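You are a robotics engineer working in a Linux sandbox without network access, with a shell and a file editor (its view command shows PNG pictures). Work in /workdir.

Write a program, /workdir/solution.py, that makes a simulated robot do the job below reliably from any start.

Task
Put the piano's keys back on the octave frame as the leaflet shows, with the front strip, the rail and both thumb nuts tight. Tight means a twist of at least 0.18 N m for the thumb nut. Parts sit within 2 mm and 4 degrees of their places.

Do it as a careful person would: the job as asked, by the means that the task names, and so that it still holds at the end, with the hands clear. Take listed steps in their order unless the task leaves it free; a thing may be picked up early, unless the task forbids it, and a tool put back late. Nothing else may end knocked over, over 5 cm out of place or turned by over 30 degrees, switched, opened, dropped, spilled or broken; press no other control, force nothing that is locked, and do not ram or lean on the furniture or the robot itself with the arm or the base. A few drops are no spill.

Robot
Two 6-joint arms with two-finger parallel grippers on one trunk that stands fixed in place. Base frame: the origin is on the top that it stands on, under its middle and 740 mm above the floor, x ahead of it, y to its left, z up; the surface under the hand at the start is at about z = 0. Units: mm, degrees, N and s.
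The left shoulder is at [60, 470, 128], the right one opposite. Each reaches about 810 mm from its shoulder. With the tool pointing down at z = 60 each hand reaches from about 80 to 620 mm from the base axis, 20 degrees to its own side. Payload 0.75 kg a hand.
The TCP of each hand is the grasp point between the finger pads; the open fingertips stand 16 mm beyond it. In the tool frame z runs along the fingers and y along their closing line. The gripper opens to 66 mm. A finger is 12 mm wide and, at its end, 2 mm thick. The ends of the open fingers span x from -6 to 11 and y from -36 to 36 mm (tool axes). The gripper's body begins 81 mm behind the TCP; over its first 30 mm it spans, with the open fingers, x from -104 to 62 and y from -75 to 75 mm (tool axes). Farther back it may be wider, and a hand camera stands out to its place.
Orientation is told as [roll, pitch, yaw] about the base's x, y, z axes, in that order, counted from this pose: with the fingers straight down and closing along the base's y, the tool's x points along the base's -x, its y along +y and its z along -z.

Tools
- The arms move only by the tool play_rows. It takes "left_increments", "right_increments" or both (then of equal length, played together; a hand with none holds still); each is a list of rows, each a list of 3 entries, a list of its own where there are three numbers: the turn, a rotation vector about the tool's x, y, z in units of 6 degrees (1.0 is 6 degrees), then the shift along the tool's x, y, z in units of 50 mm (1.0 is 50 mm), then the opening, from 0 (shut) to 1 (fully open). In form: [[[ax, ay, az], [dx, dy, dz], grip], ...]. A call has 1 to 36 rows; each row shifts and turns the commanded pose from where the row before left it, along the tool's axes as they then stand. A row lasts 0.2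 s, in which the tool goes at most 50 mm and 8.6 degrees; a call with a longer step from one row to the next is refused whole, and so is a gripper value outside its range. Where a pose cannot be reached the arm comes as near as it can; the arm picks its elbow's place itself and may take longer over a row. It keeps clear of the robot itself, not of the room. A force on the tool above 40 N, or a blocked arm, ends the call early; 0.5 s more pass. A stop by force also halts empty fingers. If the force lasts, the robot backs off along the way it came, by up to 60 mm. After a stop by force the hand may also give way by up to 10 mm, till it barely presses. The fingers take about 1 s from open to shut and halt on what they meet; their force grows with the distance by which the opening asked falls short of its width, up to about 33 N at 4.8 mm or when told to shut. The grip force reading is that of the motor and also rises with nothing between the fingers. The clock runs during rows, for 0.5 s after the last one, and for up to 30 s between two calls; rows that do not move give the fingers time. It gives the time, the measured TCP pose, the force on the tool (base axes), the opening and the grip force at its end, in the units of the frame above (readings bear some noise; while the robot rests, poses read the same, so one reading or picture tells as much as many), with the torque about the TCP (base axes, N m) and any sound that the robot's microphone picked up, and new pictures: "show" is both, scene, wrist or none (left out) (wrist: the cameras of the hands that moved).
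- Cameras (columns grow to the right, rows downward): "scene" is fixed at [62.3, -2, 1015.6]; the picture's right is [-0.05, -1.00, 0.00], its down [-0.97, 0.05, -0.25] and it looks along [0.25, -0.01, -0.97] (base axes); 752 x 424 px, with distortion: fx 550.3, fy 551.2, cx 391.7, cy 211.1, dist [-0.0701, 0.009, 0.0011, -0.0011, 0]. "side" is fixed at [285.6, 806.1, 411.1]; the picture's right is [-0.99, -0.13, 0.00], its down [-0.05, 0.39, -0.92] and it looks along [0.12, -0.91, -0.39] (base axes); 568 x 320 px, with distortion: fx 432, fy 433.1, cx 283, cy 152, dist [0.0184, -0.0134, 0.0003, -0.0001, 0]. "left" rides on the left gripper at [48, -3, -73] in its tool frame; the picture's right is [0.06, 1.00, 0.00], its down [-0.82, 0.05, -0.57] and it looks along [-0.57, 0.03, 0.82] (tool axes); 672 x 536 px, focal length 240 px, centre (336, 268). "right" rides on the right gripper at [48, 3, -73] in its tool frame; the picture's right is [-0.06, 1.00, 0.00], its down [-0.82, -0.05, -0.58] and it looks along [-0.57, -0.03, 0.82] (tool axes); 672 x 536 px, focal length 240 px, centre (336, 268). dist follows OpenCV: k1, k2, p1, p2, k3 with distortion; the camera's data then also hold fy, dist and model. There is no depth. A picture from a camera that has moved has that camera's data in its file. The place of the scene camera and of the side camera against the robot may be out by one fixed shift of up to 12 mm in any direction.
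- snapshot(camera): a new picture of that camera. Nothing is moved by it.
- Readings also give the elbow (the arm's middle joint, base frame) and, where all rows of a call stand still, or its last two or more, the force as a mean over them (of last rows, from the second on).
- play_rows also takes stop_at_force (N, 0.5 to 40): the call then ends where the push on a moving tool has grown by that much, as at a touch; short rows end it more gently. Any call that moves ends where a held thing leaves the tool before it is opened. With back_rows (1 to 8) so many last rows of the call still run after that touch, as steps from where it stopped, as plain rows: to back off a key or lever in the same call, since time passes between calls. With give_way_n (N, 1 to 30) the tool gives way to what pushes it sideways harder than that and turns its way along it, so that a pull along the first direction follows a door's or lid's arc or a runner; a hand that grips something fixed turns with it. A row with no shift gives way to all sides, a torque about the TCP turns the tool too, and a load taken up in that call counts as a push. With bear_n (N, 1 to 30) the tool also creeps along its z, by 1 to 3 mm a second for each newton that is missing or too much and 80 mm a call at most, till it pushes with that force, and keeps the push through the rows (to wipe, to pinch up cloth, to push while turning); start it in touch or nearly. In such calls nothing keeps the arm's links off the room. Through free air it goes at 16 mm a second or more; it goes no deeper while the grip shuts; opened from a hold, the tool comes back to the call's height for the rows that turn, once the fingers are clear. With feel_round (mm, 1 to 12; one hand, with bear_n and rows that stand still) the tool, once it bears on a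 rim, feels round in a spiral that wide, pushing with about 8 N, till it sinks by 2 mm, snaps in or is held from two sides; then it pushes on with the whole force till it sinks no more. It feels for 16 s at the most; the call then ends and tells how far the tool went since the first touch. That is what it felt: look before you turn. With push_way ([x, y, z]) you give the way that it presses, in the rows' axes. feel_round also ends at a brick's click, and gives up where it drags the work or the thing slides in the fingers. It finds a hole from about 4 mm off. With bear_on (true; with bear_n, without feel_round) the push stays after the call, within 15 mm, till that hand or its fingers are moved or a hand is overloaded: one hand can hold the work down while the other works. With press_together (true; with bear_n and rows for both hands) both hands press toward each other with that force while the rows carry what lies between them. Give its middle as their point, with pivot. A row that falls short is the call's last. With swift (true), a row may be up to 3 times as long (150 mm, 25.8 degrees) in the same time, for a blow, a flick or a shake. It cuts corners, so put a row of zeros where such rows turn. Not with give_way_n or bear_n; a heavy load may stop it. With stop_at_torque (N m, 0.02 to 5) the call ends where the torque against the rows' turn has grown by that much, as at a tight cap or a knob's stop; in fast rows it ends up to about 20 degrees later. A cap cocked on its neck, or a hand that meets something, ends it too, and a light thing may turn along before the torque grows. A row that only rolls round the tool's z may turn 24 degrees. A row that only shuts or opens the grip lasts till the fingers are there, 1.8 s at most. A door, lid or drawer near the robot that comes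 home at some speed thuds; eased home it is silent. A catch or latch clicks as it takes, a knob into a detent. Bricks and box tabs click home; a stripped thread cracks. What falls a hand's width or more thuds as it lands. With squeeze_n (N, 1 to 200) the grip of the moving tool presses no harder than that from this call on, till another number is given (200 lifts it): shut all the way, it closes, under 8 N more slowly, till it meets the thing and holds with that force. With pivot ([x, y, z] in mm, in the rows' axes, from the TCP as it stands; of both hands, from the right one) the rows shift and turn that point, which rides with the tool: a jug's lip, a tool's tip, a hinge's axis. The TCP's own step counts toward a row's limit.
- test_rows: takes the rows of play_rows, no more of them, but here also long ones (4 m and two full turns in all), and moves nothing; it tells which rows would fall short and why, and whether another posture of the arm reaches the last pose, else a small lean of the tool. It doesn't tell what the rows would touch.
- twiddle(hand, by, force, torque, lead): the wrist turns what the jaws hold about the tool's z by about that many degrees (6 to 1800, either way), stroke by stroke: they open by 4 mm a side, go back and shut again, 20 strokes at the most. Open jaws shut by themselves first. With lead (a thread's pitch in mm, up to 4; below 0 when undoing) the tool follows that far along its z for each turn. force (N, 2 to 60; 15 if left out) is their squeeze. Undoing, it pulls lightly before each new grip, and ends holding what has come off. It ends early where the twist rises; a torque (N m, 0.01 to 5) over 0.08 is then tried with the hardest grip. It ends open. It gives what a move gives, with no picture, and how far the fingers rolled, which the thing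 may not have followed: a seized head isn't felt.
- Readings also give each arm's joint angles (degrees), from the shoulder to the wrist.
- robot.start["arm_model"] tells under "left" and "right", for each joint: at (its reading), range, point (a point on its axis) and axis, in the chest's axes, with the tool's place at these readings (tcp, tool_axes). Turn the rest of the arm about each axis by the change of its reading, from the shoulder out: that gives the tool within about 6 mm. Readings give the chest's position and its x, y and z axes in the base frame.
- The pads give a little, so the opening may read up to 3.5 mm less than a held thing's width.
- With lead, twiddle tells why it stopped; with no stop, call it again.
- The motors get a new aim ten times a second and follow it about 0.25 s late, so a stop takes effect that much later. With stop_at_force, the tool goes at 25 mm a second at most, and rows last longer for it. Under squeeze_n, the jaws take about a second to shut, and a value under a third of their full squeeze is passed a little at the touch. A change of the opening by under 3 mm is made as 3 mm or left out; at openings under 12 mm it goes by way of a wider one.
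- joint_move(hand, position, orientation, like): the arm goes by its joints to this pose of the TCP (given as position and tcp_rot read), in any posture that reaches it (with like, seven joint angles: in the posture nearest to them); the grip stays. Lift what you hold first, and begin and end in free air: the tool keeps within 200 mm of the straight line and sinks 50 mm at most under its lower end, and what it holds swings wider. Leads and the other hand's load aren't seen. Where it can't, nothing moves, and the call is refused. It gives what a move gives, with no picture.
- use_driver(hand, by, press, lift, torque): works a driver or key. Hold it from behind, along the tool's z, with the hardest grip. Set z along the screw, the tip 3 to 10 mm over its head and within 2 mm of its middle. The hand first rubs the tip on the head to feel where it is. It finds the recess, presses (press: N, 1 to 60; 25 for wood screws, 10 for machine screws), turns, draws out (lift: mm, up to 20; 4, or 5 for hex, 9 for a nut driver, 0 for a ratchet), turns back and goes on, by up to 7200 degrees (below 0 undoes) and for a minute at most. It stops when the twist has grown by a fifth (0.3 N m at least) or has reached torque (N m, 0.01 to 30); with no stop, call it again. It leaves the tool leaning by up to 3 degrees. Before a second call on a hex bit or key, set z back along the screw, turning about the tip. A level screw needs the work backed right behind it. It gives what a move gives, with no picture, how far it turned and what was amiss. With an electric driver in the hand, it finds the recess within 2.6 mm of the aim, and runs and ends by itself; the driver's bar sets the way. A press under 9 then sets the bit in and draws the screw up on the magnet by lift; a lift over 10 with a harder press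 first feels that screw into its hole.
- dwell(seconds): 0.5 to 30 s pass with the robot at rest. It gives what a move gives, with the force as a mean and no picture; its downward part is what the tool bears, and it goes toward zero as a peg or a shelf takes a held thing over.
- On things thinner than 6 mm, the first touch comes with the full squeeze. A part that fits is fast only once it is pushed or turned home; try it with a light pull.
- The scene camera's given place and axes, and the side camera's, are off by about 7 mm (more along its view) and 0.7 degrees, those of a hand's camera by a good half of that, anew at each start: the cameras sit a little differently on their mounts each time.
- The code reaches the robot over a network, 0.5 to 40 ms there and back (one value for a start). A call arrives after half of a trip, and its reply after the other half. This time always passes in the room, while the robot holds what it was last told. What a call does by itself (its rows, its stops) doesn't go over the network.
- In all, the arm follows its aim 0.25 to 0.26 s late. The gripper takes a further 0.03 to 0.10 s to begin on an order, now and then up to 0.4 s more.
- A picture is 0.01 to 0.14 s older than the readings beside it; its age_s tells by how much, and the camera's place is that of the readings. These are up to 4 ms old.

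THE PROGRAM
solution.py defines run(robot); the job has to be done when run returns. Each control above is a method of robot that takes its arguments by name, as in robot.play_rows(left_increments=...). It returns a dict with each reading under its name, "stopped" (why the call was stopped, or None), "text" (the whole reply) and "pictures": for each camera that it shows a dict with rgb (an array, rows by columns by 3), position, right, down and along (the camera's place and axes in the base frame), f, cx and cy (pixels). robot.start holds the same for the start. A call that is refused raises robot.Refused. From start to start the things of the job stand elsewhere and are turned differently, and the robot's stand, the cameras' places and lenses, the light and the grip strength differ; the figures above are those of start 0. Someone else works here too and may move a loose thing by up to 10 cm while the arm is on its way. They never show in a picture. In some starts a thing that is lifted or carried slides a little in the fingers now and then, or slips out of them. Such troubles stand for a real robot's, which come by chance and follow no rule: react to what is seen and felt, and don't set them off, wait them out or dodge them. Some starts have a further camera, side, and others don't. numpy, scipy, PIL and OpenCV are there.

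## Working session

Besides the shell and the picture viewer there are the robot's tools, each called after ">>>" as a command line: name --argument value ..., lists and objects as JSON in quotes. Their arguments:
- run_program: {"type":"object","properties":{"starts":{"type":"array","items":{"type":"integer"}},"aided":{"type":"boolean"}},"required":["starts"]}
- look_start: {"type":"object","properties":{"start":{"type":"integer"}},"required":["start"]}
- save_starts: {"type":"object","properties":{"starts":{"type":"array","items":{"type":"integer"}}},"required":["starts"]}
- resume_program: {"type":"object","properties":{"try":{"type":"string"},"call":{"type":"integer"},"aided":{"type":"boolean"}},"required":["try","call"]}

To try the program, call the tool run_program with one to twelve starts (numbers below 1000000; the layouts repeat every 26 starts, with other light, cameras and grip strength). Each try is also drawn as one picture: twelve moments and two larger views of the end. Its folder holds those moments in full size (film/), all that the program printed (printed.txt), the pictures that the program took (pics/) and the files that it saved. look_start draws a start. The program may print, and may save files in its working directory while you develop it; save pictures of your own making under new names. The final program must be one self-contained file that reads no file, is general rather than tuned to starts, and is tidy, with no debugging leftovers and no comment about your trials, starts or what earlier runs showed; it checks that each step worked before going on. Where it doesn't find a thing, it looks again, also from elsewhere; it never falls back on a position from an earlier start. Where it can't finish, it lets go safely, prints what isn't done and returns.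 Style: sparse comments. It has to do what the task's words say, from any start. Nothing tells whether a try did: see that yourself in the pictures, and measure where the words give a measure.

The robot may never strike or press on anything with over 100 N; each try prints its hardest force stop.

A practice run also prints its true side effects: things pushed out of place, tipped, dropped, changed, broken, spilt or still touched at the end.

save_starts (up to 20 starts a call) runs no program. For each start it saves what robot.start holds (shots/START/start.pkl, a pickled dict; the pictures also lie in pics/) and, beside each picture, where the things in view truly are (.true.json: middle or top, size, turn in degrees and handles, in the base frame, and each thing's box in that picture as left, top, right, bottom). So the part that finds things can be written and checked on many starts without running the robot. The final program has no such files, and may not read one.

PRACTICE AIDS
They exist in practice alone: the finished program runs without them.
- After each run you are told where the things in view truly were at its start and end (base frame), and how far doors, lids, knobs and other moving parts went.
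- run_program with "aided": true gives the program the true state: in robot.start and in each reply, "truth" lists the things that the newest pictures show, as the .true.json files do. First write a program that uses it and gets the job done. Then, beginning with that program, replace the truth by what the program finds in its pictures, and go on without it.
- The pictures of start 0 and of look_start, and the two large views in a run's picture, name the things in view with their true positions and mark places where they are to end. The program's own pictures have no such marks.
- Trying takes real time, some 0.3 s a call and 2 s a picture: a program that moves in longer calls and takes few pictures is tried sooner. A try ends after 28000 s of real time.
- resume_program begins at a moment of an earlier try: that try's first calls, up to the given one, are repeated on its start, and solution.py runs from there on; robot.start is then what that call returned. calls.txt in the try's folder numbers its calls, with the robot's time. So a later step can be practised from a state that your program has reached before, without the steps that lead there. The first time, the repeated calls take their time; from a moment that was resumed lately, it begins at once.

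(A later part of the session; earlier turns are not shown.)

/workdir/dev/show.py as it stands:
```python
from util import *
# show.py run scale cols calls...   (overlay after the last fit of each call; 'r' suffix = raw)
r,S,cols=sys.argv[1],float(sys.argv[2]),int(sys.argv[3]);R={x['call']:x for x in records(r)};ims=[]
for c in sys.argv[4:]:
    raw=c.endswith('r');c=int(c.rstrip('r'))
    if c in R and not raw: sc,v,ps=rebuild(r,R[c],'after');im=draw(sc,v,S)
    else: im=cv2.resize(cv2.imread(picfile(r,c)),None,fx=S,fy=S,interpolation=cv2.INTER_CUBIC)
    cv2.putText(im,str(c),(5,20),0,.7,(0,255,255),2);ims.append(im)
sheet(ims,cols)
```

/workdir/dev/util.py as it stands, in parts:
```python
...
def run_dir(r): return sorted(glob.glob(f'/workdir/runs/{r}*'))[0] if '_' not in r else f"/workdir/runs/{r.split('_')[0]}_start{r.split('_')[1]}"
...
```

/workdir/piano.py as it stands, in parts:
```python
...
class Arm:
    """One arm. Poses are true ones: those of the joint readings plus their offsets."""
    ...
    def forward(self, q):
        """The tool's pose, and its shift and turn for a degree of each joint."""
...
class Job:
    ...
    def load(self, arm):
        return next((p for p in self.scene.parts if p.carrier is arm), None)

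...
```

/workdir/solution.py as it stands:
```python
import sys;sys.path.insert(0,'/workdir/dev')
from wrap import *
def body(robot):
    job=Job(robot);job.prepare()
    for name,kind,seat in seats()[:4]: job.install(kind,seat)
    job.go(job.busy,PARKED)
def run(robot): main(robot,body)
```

```bash
cd /workdir && sed -i 's/seats()\[:4\]/seats()[:8]/' solution.py
```

```text
(no output)
```

>>> run_program --starts '[0,1,13]'

```text
start 0: the program ran to its end; ended at 417 s after 318 calls; force stops 0; side effects: key b is still touched; picture: runs/016_start0/film.png
truly, at the start (base frame, mm): octave frame middle [302.0, -34.0, 48.0], turned -89.0 degrees; red-dot key middle [312.0, 281.0, 22.0], turned -89.0 degrees; black piano key middle [327.0, -292.0, 28.0], turned -89.0 degrees; orange-dot key middle [324.0, -194.0, 22.0], turned -89.0 degrees; black piano key middle [328.0, -334.0, 28.0], turned -89.0 degrees; yellow-dot key middle [315.0, 181.0, 22.0], turned -89.0 degrees; green-dot key middle [325.0, -244.0, 22.0], turned -89.0 degrees; black piano key middle [329.0, -376.0, 28.0], turned -89.0 degrees; blue-dot key middle [311.0, 331.0, 22.0], turned -89.0 degrees; black piano key middle [446.0, -275.0, 28.0], turned 1.0 degrees; purple-dot key middle [316.0, 131.0, 22.0], turned -89.0 degrees; black piano key middle [488.0, -274.0, 28.0], turned 1.0 degrees; pink-dot key middle [314.0, 231.0, 22.0], turned -89.0 degrees; front strip middle [464.0, 234.0, 25.0], turned -89.0 degrees; key rail middle [470.0, -30.0, 19.0], turned -89.0 degrees; thumb nut middle [188.0, 263.0, 21.0], turned -89.0 degrees
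truly, at the end (base frame, mm): octave frame middle [302.0, -34.0, 48.0], turned -89.0 degrees; red-dot key middle [308.0, 36.0, 46.0], turned -89.0 degrees; black piano key middle [327.0, -292.0, 28.0], turned -89.0 degrees; orange-dot key middle [309.0, 13.0, 46.0], turned -89.0 degrees; black piano key middle [328.0, -334.0, 28.0], turned -89.0 degrees; yellow-dot key middle [310.0, -11.0, 46.0], turned -89.0 degrees; green-dot key middle [310.0, -34.0, 46.0], turned -89.0 degrees; black piano key middle [329.0, -376.0, 28.0], turned -89.0 degrees; blue-dot key middle [310.0, -58.0, 46.0], turned -89.0 degrees; black piano key middle [446.0, -275.0, 28.0], turned 1.0 degrees; purple-dot key middle [311.0, -81.0, 46.0], turned -89.0 degrees; black piano key middle [488.0, -274.0, 28.0], turned 1.0 degrees; pink-dot key middle [310.0, -100.0, 96.0], turned -89.0 degrees; front strip middle [464.0, 234.0, 25.0], turned -89.0 degrees; key rail middle [470.0, -30.0, 19.0], turned -89.0 degrees; thumb nut middle [188.0, 263.0, 21.0], turned -89.0 degrees
^^^^^
  File "/workdir/piano.py", line 1026, in watch
    raise Trouble('the frame is not where it was')
piano.Trouble: the frame is not where it was

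ssss|C pLLc|D pLc|E p<91:it is not where it was>spLc|F pLc|G pdpLc|A pdpLLc|B p<272:it is not where it was>ssssssspdpL<318:the frame is not where it was> calls 318 t 417 real 818

start 1: the program ran to its end; ended at 90 s after 44 calls; force stops 0; side effects: none; picture: runs/016_start1/film.png
truly, at the start (base frame, mm): octave frame middle [302.0, -30.0, 48.0], turned -93.0 degrees; red-dot key middle [338.0, 284.0, 22.0], turned -93.0 degrees; black piano key middle [307.0, -288.0, 28.0], turned -93.0 degrees; orange-dot key middle [311.0, -190.0, 22.0], turned -93.0 degrees; black piano key middle [304.0, -330.0, 28.0], turned -93.0 degrees; yellow-dot key middle [332.0, 184.0, 22.0], turned -93.0 degrees; green-dot key middle [309.0, -240.0, 22.0], turned -93.0 degrees; black piano key middle [302.0, -372.0, 28.0], turned -93.0 degrees; blue-dot key middle [341.0, 334.0, 22.0], turned -93.0 degrees; black piano key middle [426.0, -281.0, 28.0], turned -3.0 degrees; purple-dot key middle [330.0, 134.0, 22.0], turned -93.0 degrees; black piano key middle [468.0, -283.0, 28.0], turned -3.0 degrees; pink-dot key middle [335.0, 234.0, 22.0], turned -93.0 degrees; front strip middle [485.0, 226.0, 25.0], turned -93.0 degrees; key rail middle [470.0, -39.0, 19.0], turned -93.0 degrees; thumb nut middle [212.0, 276.0, 21.0], turned -93.0 degrees
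truly, at the end (base frame, mm): octave frame middle [302.0, -30.0, 48.0], turned -93.0 degrees; red-dot key middle [338.0, 284.0, 22.0], turned -93.0 degrees; black piano key middle [307.0, -288.0, 28.0], turned -93.0 degrees; orange-dot key middle [311.0, -190.0, 22.0], turned -93.0 degrees; black piano key middle [304.0, -330.0, 28.0], turned -93.0 degrees; yellow-dot key middle [332.0, 184.0, 22.0], turned -93.0 degrees; green-dot key middle [309.0, -240.0, 22.0], turned -93.0 degrees; black piano key middle [302.0, -372.0, 28.0], turned -93.0 degrees; blue-dot key middle [341.0, 334.0, 22.0], turned -93.0 degrees; black piano key middle [426.0, -281.0, 28.0], turned -3.0 degrees; purple-dot key middle [330.0, 134.0, 22.0], turned -93.0 degrees; black piano key middle [468.0, -283.0, 28.0], turned -3.0 degrees; pink-dot key middle [335.0, 234.0, 22.0], turned -93.0 degrees; front strip middle [485.0, 226.0, 25.0], turned -93.0 degrees; key rail middle [470.0, -39.0, 19.0], turned -93.0 degrees; thumb nut middle [212.0, 276.0, 21.0], turned -93.0 degrees
te(kind, seat)
  File "/workdir/piano.py", line 1007, in locate
    raise Trouble('it is nowhere to be seen')
piano.Trouble: it is nowhere to be seen

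ssss|C ssssssssss<44:it is nowhere to be seen> calls 44 t 90 real 125

start 13: the program ran to its end; ended at 288 s after 145 calls; force stops 0; side effects: none; picture: runs/016_start13/film.png
truly, at the start (base frame, mm): octave frame middle [266.0, 24.0, 48.0], turned -96.0 degrees; red-dot key middle [316.0, 336.0, 22.0], turned -96.0 degrees; black piano key middle [259.0, -235.0, 28.0], turned -96.0 degrees; orange-dot key middle [268.0, -137.0, 22.0], turned -96.0 degrees; black piano key middle [255.0, -276.0, 28.0], turned -96.0 degrees; yellow-dot key middle [306.0, 236.0, 22.0], turned -96.0 degrees; green-dot key middle [263.0, -187.0, 22.0], turned -96.0 degrees; black piano key middle [251.0, -318.0, 28.0], turned -96.0 degrees; blue-dot key middle [321.0, 385.0, 22.0], turned -96.0 degrees; black piano key middle [379.0, -233.0, 28.0], turned -6.0 degrees; purple-dot key middle [301.0, 186.0, 22.0], turned -96.0 degrees; black piano key middle [421.0, -237.0, 28.0], turned -6.0 degrees; pink-dot key middle [311.0, 286.0, 22.0], turned -96.0 degrees; front strip middle [460.0, 271.0, 25.0], turned -96.0 degrees; key rail middle [433.0, 7.0, 19.0], turned -96.0 degrees; thumb nut middle [190.0, 333.0, 21.0], turned -96.0 degrees
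truly, at the end (base frame, mm): octave frame middle [266.0, 24.0, 48.0], turned -96.0 degrees; red-dot key middle [281.0, 93.0, 46.0], turned -96.0 degrees; black piano key middle [259.0, -235.0, 28.0], turned -96.0 degrees; orange-dot key middle [268.0, -137.0, 22.0], turned -96.0 degrees; black piano key middle [255.0, -276.0, 28.0], turned -96.0 degrees; yellow-dot key middle [306.0, 236.0, 22.0], turned -96.0 degrees; green-dot key middle [263.0, -187.0, 22.0], turned -96.0 degrees; black piano key middle [251.0, -318.0, 28.0], turned -96.0 degrees; blue-dot key middle [321.0, 385.0, 22.0], turned -96.0 degrees; black piano key middle [379.0, -233.0, 28.0], turned -6.0 degrees; purple-dot key middle [301.0, 186.0, 22.0], turned -96.0 degrees; black piano key middle [421.0, -237.0, 28.0], turned -6.0 degrees; pink-dot key middle [311.0, 286.0, 22.0], turned -96.0 degrees; front strip middle [460.0, 271.0, 25.0], turned -96.0 degrees; key rail middle [433.0, 7.0, 19.0], turned -96.0 degrees; thumb nut middle [190.0, 333.0, 21.0], turned -96.0 degrees
k)
                ~~^^^^^^^^^^^^
  File "/workdir/piano.py", line 1153, in install
    raise Trouble('too many tries')
piano.Trouble: too many tries

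ssss|C pLc|D p<47:it is not where it was>ssp<61:it is not where it was>ssp<75:it is not where it was>ssp<89:it is not where it was>ssp<103:it is not where it was>ssp<117:it is not where it was>ssp<131:it is not where it was>ssp<145:it is not where it was><145:too many tries> calls 145 t 288 real 417
```

```bash
cd /workdir && head -16 runs/016_start1/log.txt | cut -c1-150; echo; grep -A14 'install D' runs/016_start13/log.txt | cut -c1-150; echo; grep -B3 -A3 TROUBLE runs/016_start0/log.txt | cut -c1-190
```

```text
[3] survey left (300, 130, 300, 0) t=6
[5]  fit l fr 0.93  [313.3 130.9 296.0] off [-0.0  0.2  0.1 -3.2 -1.7  0.1] F [309.9 -24.1] -3.8 0.1s
[5] survey left (350, 260, 290, -12) t=9
[7]  fit l fr 0.72  [349.0 259.2 290.5] off [ 0.1 -0.1  0.7 -3.2 -2.6  1.5] F [314.6 -24.3] -2.3 0.1s
[10] survey right (300, 130, 300, 0) t=22
[12]  fit r fr 0.74  [ 308.0 -134.7  295.6] off [-1.1  1.6 -1.5 -1.5  1.8 -1.6] F [308.9 -26.8] -3.4 0.2s
[12] survey right (350, 260, 290, -12) t=25
[14]  fit r fr 0.94  [ 348.2 -261.9  285.3] off [-1.2  3.6 -3.9 -0.9  3.4 -1.6] F [308.0 -25.6] -3.7 0.1s
[14] install C  t=31
[14] survey left (200, 240, 250, 0) t=31
[17]  fit l fr 0.78  [200.0 244.3 244.7] off [ 0.5 -0.1  0.9 -3.6 -2.6  0.8] F [308.4 -25.8] -3.6 0.2s
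[17] survey right (200, 240, 250, 0) t=37
[20]  fit r fr 0.71  [ 204.1 -243.4  245.8] off [-1.7  3.2 -2.9 -1.2  2.9 -1.7] F [308.3 -26.0] -3.7 0.2s
[20] survey left (230, 60, 230, 0) t=42
[23]  fit l fr 0.74  [227.8  61.7 227.2] off [ 0.4 -0.3  0.9 -3.3 -2.2  0.5] F [307.9 -26.1] -3.6 0.3s
[23] survey right (230, 60, 230, 0) t=48

[40] install D  t=59
[40] pick right D  t=59
[43]  fit r fr 0.69 D 1.00 [ 257.9 -140.0   88.8] off [-0.6 -0.5  0.7  0.3 -0.2 -0.0] F [270.4  22.7] -5.6 0.2s
[45]  fit r fr 0.63 D 0.98 [ 260.8 -132.6   61.7] off [-0.6 -0.4  0.7  0.3 -0.2 -0.1] F [270.5  22.8] -5.5 0.2s
[47]  fit r fr 0.00 D 0.00 [ 260.4 -134.8   36.1] off [-0.6 -0.4  0.7  0.3 -0.2 -0.1] F [270.5  22.8] -5.5 0.2s
[47] TROUBLE in pick it is not where it was
[47] PRINT pick: it is not where it was
[47] survey left (200, 240, 250, 0) t=74
[51]  fit l fr 0.74  [200.9 235.4 249.0] off [ 0.3 -0.9  1.0  2.3 -3.8 -0.4] F [270.6  22.8] -5.6 0.3s
[51] survey right (200, 240, 250, 0) t=86
[54]  fit r fr 0.93  [ 204.9 -244.3  246.8] off [-1.2  0.1  0.2 -0.8 -0.6 -0.1] F [270.6  22.6] -5.6 0.2s
[54] pick right D  t=91
[57]  fit r fr 0.69 D 1.00 [ 254.9 -133.6   93.2] off [-0.6 -0.6  0.8  0.2 -0.4  0.1] F [270.5  22.5] -5.6 0.3s
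[59]  fit r fr 0.63 D 0.99 [ 261.0 -134.9   61.4] off [-0.6 -0.5  0.9  0.2 -0.4  0.0] F [270.5  22.5] -5.6 0.2s
[61]  fit r fr 0.00 D 0.00 [ 261.1 -135.4   35.1] off [-0.6 -0.5  0.9  0.2 -0.4  0.0] F [270.5  22.5] -5.6 0.2s

[88] install E  t=99
[88] pick left E  t=99
[91]  fit l fr 0.00 E 0.00 [307.7 176.8  84.5] off [ 0.4  0.3 -0.3 -2.1 -1.1 -0.5] F [306.1 -32.9] 2.3 0.3s
[91] TROUBLE in pick it is not where it was
[91] PRINT pick: it is not where it was
[91] survey left (200, 240, 250, 0) t=105
[93]  fit l fr 0.62  [198.0 240.5 251.9] off [ 0.7  0.3 -0.4 -1.9 -1.1 -0.4] F [306.3 -32.8] 2.3 0.3s
--
[266] pick left B  t=311
[270]  fit l fr 0.71 B 1.00 [302.0 228.6  83.8] off [ 0.5  0.5 -0.3 -1.4 -1.1 -1.5] F [305.9 -30.5] 1.7 0.2s
[272]  fit l fr 0.00 B 0.00 [302.7 228.4  62.4] off [ 0.5  0.5 -0.3 -1.4 -1.1 -1.5] F [305.9 -30.5] 1.7 0.1s
[272] TROUBLE in pick it is not where it was
[272] PRINT pick: it is not where it was
[272] survey left (200, 240, 250, 0) t=325
[275]  fit l fr 0.00  [198.0 242.3 254.0] off [ 0.5  0.5 -0.3 -1.4 -1.1 -1.5] F [305.9 -30.5] 1.7 0.4s
--
[316] lower right B  (0, 0) t=411
[318]  fit r fr 0.00 B 0.99 hand [-94.9  -0.1   8.6] [-0.0 -0.6  0.1] [ 311.3 -104.4  111.0] off [-1.1  1.5 -2.0 -0.0  2.0 -4.2] F [305.9 -30.3] 1.7 0.7s
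[318]  fit r fr 0.00 B 0.99 hand [-94.9  -0.1   8.6] [-0.0 -0.6  0.1] [ 311.3 -104.4  111.0] off [-1.1  1.5 -2.0 -0.0  2.0 -4.2] F [305.9 -30.3] 1.7 0.7s
[318] TROUBLE in lower the frame is not where it was
[318] Traceback (most recent call last):
  File "/workdir/dev/wrap.py", line 74, in main
    try: (body or piano.run)(Proxy(robot))
```

```bash
cd /workdir && python dev/show.py 016_0 0.8 3 91 272 318 && cp tmp/a.jpg tmp/b.jpg && python dev/show.py 016_1 0.8 3 5 7 17 && cp tmp/a.jpg tmp/c.jpg && python dev/show.py 016_13 0.8 3 43 45 47 && python -c "
import cv2,numpy as np
cv2.imwrite('tmp/a.jpg',np.vstack([cv2.imread(f'tmp/{x}.jpg') for x in 'bca']))"
```

```text
(no output)
```

View /workdir/tmp/a.jpg

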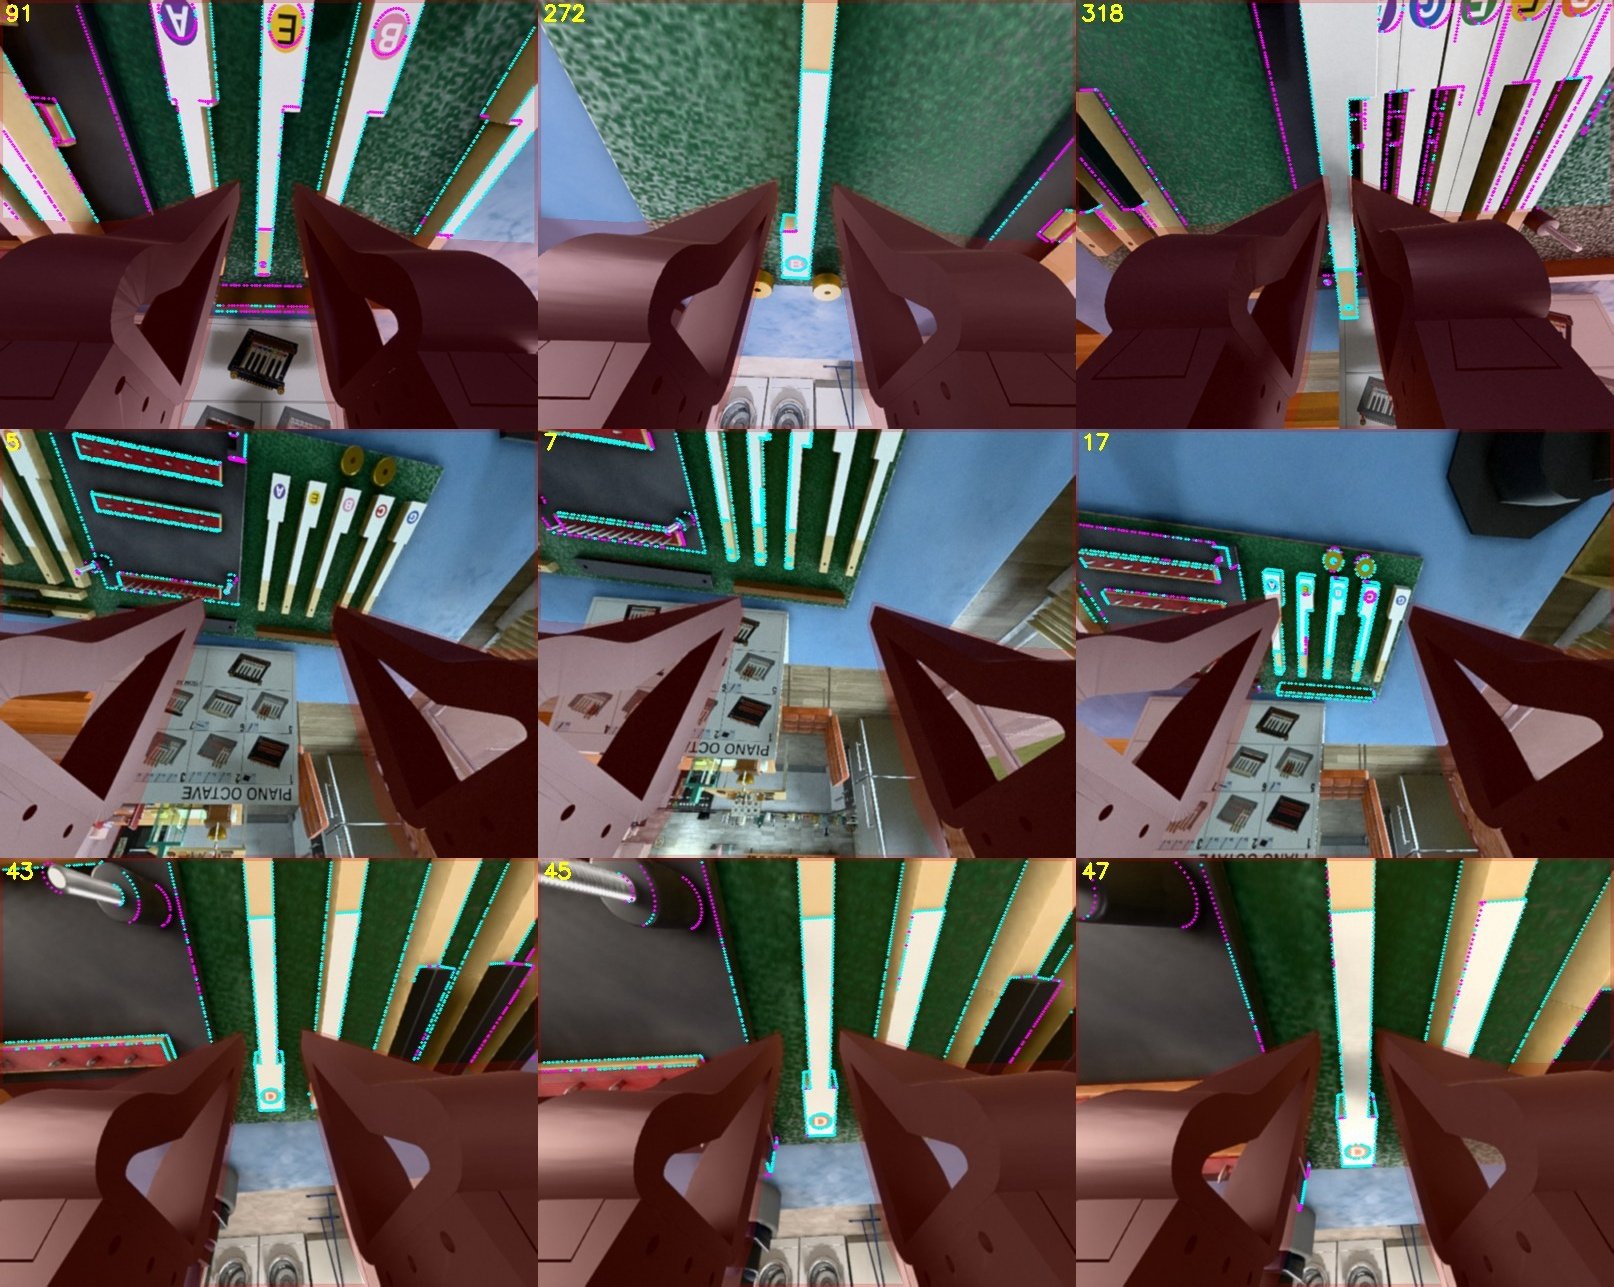

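```bash
cd /workdir && cat >> dev/util.py <<'EOF'
def moves(r):
    out=[]
    with open(run_dir(r)+'/moves.pkl','rb') as f:
        while 1:
            try: out.append(pickle.load(f))
            except Exception: return out
def arms_of(r):
    st=pickle.load(open(run_dir(r)+'/start.pkl','rb'));return {s:Arm(types.SimpleNamespace(start=st),s) for s in('left','right')}
EOF
cat > dev/mv.py <<'EOF'
from util import *
r=sys.argv[1];A=arms_of(r);lo,hi=map(int,sys.argv[2:4])
np.set_printoptions(precision=1,floatmode='fixed',sign=' ')
for c,side,q0,c0,aims,q,lag,off,gap,F in moves(r):
    if lo<=c<=hi:
        a=A[side];P=lambda x:a.forward(x+off)[0][:3,3]
        print(c,side[0],len(aims),'at',P(q).round(),'dcmd',P(aims[-1])-P(c0),'dq',P(q)-P(q0),'c-q',(aims[-1]-q).round(2)*10,'lag',lag[1:3].ravel()*10,'elb %.0f'%q[2])
EOF
grep -E '^\[[0-9]+\]    [A-G] \[|lower|check ' runs/016_start0/log.txt | sed -E 's/\| fr.*//; s/\[\[(.{9,11})\] \[.*\] \[(.{7,11})\]\]/(\1)(\2)/' | head -48 | cut -c1-90; python dev/mv.py 016_0 22 58
```

```text
[22] lower left C  (0, 0) t=42
[26]    C [33.9 32.0 32.2] [[2.0 3.5] [2.0 1.9] [2.0 2.0]] 0 0 
[28]    C [33.0 32.0 32.1] ( 1.3  0.6)( 1.3 -0.7) 5.04 0 
[30]    C [28.9 28.2 28.3] ( 1.1  1.3)( 1.1 -0.2) 5.39 0 
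[32]    C [28.4 28.6 28.6] ( 0.0  0.1)( 0.0 -0.1) 5.49 0 
[34]    C [27.2 27.1 27.1] ( 0.4 -0.5)( 0.4 -0.6) 7.9 0 
[34] lower left C  (0, 0) t=52
[38]    C [36.1 36.2 36.2] ( 0.6 -0.4)( 0.6 -0.6) 0 0 
[40]    C [25.0 25.1 25.1] (-0.5  0.6)(-0.5  0.5) 0.24 0 
[42]    C [21.5 21.5 21.5] (-0.3  0.1)(-0.3 -0.1) 0.38 0 
[44]    C [17.3 17.5 17.5] (-0.2 -0.1)(-0.2 -0.3) 0.06 0 
[46]    C [12.9 13.0 13.0] (-0.3  0.5)(-0.3  0.3) 0 0 
[48]    C [7.7 8.0 7.9] (-0.3  0.4)(-0.3  0.3) 0 0 
[50]    C [4.7 4.8 4.8] (-0.1 -0.2)(-0.1 -0.4) 0.71 0 
[53] check left C  t=68
[54]    C check 1.0 [[-0.5  0.1  0.3] [-0.5 -0.1  0.8] [-0.5 -0.1  0.7]] 
[62] lower right D  (0, 0) t=79
[66]    D [31.1 31.2 31.2] ( 4.1 -2.2)( 4.1 -1.4) 0 0 
[68]    D [28.2 30.6 30.4] ( 1.9 -1.4)( 1.9 -0.4) 1.72 0 
[70]    D [25.8 29.5 29.2] ( 0.5 -0.7)( 0.5 -1.0) 0.3 0 
[72]    D [25.7 29.1 28.8] [[0.8 0.5] [0.8 0.2] [0.8 0.3]] 3.9 0 
[74]    D [25.4 28.8 28.5] [[0.7 0.6] [0.7 0.4] [0.7 0.4]] 3.3 0 
[76]    D [19.9 24.1 23.8] (-0.0  0.1)( 0.0 -0.0) 2.33 0 
[78]    D [13.3 17.5 17.1] (-0.3 -0.2)(-0.3 -0.2) 1.73 0 
[80]    D [11.0 14.9 14.6] (-0.3 -0.2)(-0.2 -0.2) 3.13 0 
[82]    D [4.8 8.8 8.4] (-0.3 -0.1)(-0.2  0.0) 3.25 0 
[84]    D [0.4 4.5 4.2] (-0.3 -0.1)(-0.3 -0.1) 2.73 0 
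[87] check right D  t=99
[88]    D check 1.0 (0.0 0.7 0.5)(0.0 0.5 0.8) 
[100] lower left E  (0, 0) t=119
[104]    E [35.1 33.8 33.9] ( 2.9 -0.7)( 2.9 -1.1) 0 0 
[106]    E [26.0 26.2 26.2] ( 0.7 -0.6)( 0.7 -1.1) 0 0 
[108]    E [22.6 23.7 23.6] (-0.6  0.5)(-0.6 -0.1) 1.22 0 
[110]    E [17.6 18.8 18.7] (-0.3 -0.5)(-0.3 -1.1) 1.89 0 
[112]    E [10.9 12.1 12.0] (-0.7  0.2)(-0.7 -0.3) 0 0 
[114]    E [7.4 8.4 8.3] (-0.6  0.5)(-0.6  0.5) 0.26 0 
[116]    E [6.0 7.0 6.9] (-0.2 -0.0)(-0.2 -0.0) 2.56 0 
[119] check left E  t=136
[120]    E check 1.0 [[ 0.1 -0.5  0.5] [ 0.1 -0.6  0.9] [ 0.1 -0.6  0.8]] 
[128] lower right F  (0, 0) t=147
[132]    F [37.5 36.6 36.6] (-0.2  2.2)(-0.1  1.9) 0 7 
[134]    F [28.4 27.5 27.6] [[0.7 0.4] [0.7 0.1] [0.7 0.1]] 0 7 
[136]    F [24.3 22.8 22.9] ( 0.3 -0.4)( 0.3 -0.9) 0 7 
[138]    F [22.6 21.8 21.8] (-0.1 -0.5)(-0.1 -1.1) 0 7 
[140]    F [21.1 20.5 20.5] (-0.6 -0.5)(-0.6 -1.7) 0 7 
[142]    F [21.0 20.1 20.2] (-0.6 -0.5)(-0.6 -1.0) 0 7 
[144]    F [20.8 19.9 20.0] (-0.5 -0.5)(-0.5 -0.9) 0 7 
[146]    F [20.1 19.3 19.4] (-0.4 -0.6)(-0.4 -0.4) 0 7 
22 l 2 at [ 307.0  287.0   36.0] dcmd [ 0.0  0.0  0.0] dq [ 0.4 -0.1 -0.2] c-q [ 0.5  6.5  2.8 -7.3  1.7  3.8] lag [ 1.5  5.3 -2.1  5.3] elb 126
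23 l 14 at [ 306.0   41.0  108.0] dcmd [  -0.7 -247.9   71.6] dq [  -0.6 -245.7   72.3] c-q [ 0.9  3.0  5.3  0.4 -0.9  0.8] lag [ 1.5  5.3 -2.1  5.3] elb 70
25 l 4 at [ 308.0   45.0   93.0] dcmd [ 1.5  4.3 -4.0] dq [ -2.3   3.7 -15.6] c-q [-4.5 -8.1  1.2  3.1  1.1 -1.3] lag [-2.2  5.3 -0.0  5.3] elb 73
27 l 2 at [ 308.0   43.0   92.0] dcmd [-1.2 -1.8 -5.3] dq [-0.4 -2.1 -0.5] c-q [-3.6 -5.2  5.9  2.4 -3.2 -2.8] lag [-2.5  5.5 -2.7  5.3] elb 73
29 l 2 at [ 307.0   44.0   88.0] dcmd [-0.8  0.0 -4.4] dq [ 0.1  0.8 -4.1] c-q [-2.6 -4.2  5.0  2.1 -2.1 -4.6] lag [-2.5  5.5 -2.7  5.3] elb 74
31 l 1 at [ 306.0   43.0   88.0] dcmd [-0.7 -0.3  0.0] dq [-1.0 -0.3 -0.4] c-q [-2.5 -3.2  2.9  1.7 -0.1 -4.0] lag [-2.5  5.5 -2.7  5.3] elb 74
33 l 2 at [ 307.0   43.0   87.0] dcmd [-0.0  0.0 -4.0] dq [ 0.5 -0.4 -1.5] c-q [-2.5 -1.3  5.1  1.7 -2.1 -3.5] lag [-2.5  5.5 -2.7  5.3] elb 75
35 l 5 at [ 307.0   43.0  112.0] dcmd [-2.9 -1.5 21.2] dq [  0.4   0.5  25.3] c-q [ 2.2  4.5  3.6  1.0 -0.4  0.6] lag [-2.5  5.5 -2.7  5.3] elb 71
37 l 5 at [ 307.0   43.0   96.0] dcmd [ -1.1  -0.1 -16.4] dq [  0.2  -0.2 -16.5] c-q [ 3.1  4.6  3.5  0.6  1.3 -0.6] lag [-1.6  5.8 -2.0  5.3] elb 73
39 l 3 at [ 306.0   44.0   85.0] dcmd [ -0.6   0.6 -11.5] dq [ -1.3   1.2 -11.0] c-q [ 2.2  8.0 -0.6  1.9  4.0 -1.7] lag [-1.4  5.8 -1.8  5.3] elb 75
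41 l 2 at [ 306.0   43.0   81.0] dcmd [ 0.3 -0.3 -4.0] dq [ 0.2 -0.6 -3.6] c-q [ 2.2  7.0  1.4  1.5  1.6 -1.7] lag [-1.4  5.8 -1.8  5.3] elb 75
43 l 2 at [ 306.0   43.0   77.0] dcmd [ 0.0  0.1 -4.0] dq [ 0.1  0.0 -4.2] c-q [ 2.0  5.9  3.2  1.7 -0.0 -2.1] lag [-1.4  5.8 -1.8  5.3] elb 75
45 l 2 at [ 306.0   43.0   72.0] dcmd [-0.0  0.2 -4.0] dq [-0.3  0.7 -4.6] c-q [ 1.7  5.7  2.4  1.9  0.4 -2.9] lag [-1.4  5.8 -1.8  5.3] elb 76
47 l 2 at [ 306.0   43.0   67.0] dcmd [ 0.0 -0.0 -5.0] dq [-0.1  0.1 -5.0] c-q [ 1.9  5.5  2.8  1.8 -0.2 -2.1] lag [-1.4  5.8 -1.8  5.3] elb 76
49 l 2 at [ 306.0   43.0   64.0] dcmd [ 0.0 -0.1 -4.0] dq [ 0.1 -0.3 -3.3] c-q [ 1.8  4.3  6.3  2.3 -3.7 -1.8] lag [-1.4  5.8 -1.8  5.3] elb 76
51 l 2 at [ 306.0   43.0   60.0] dcmd [-0.0  0.1 -4.8] dq [-0.1  0.4 -4.5] c-q [ 1.7  5.8  3.9  2.6 -1.6 -1.7] lag [-1.4  5.8 -1.8  5.3] elb 77
52 l 2 at [ 306.0   44.0   59.0] dcmd [ 0.0  0.0  0.0] dq [-0.3  0.7 -1.0] c-q [ 1.6  6.0  1.5  3.1 -0.3 -1.9] lag [-1.4  5.8 -1.8  5.3] elb 77
53 l 6 at [ 306.0   44.0  104.0] dcmd [ 3.6 -1.9 60.8] dq [  0.3   0.2  44.7] c-q [-0.3 -9.5 -3.8  2.6 -0.0 -2.2] lag [-1.4  5.8 -1.8  5.3] elb 72
55 l 14 at [ 217.0  331.0  203.0] dcmd [-88.6 290.3  88.1] dq [-89.1 287.2  99.5] c-q [-1.1  5.9 -1.2 -3.7  3.2 -2.1] lag [-3.1  6.1  0.1  4.1] elb 123
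56 r 9 at [ 325.0 -192.0   92.0] dcmd [ 104.6  137.0 -112.7] dq [ 104.2  136.9 -106.2] c-q [ 2.7  4.1  4.8  0.5  0.1  2.0] lag [ 0.1  4.8 -3.3  3.8] elb 106
58 r 4 at [ 326.0 -192.0   62.0] dcmd [  5.9  -0.9 -32.4] dq [  3.1   2.0 -32.2] c-q [-4.7  2.8  7.5  3.4 -4.8 -1.2] lag [-0.6  4.7  0.9  3.8] elb 109
```

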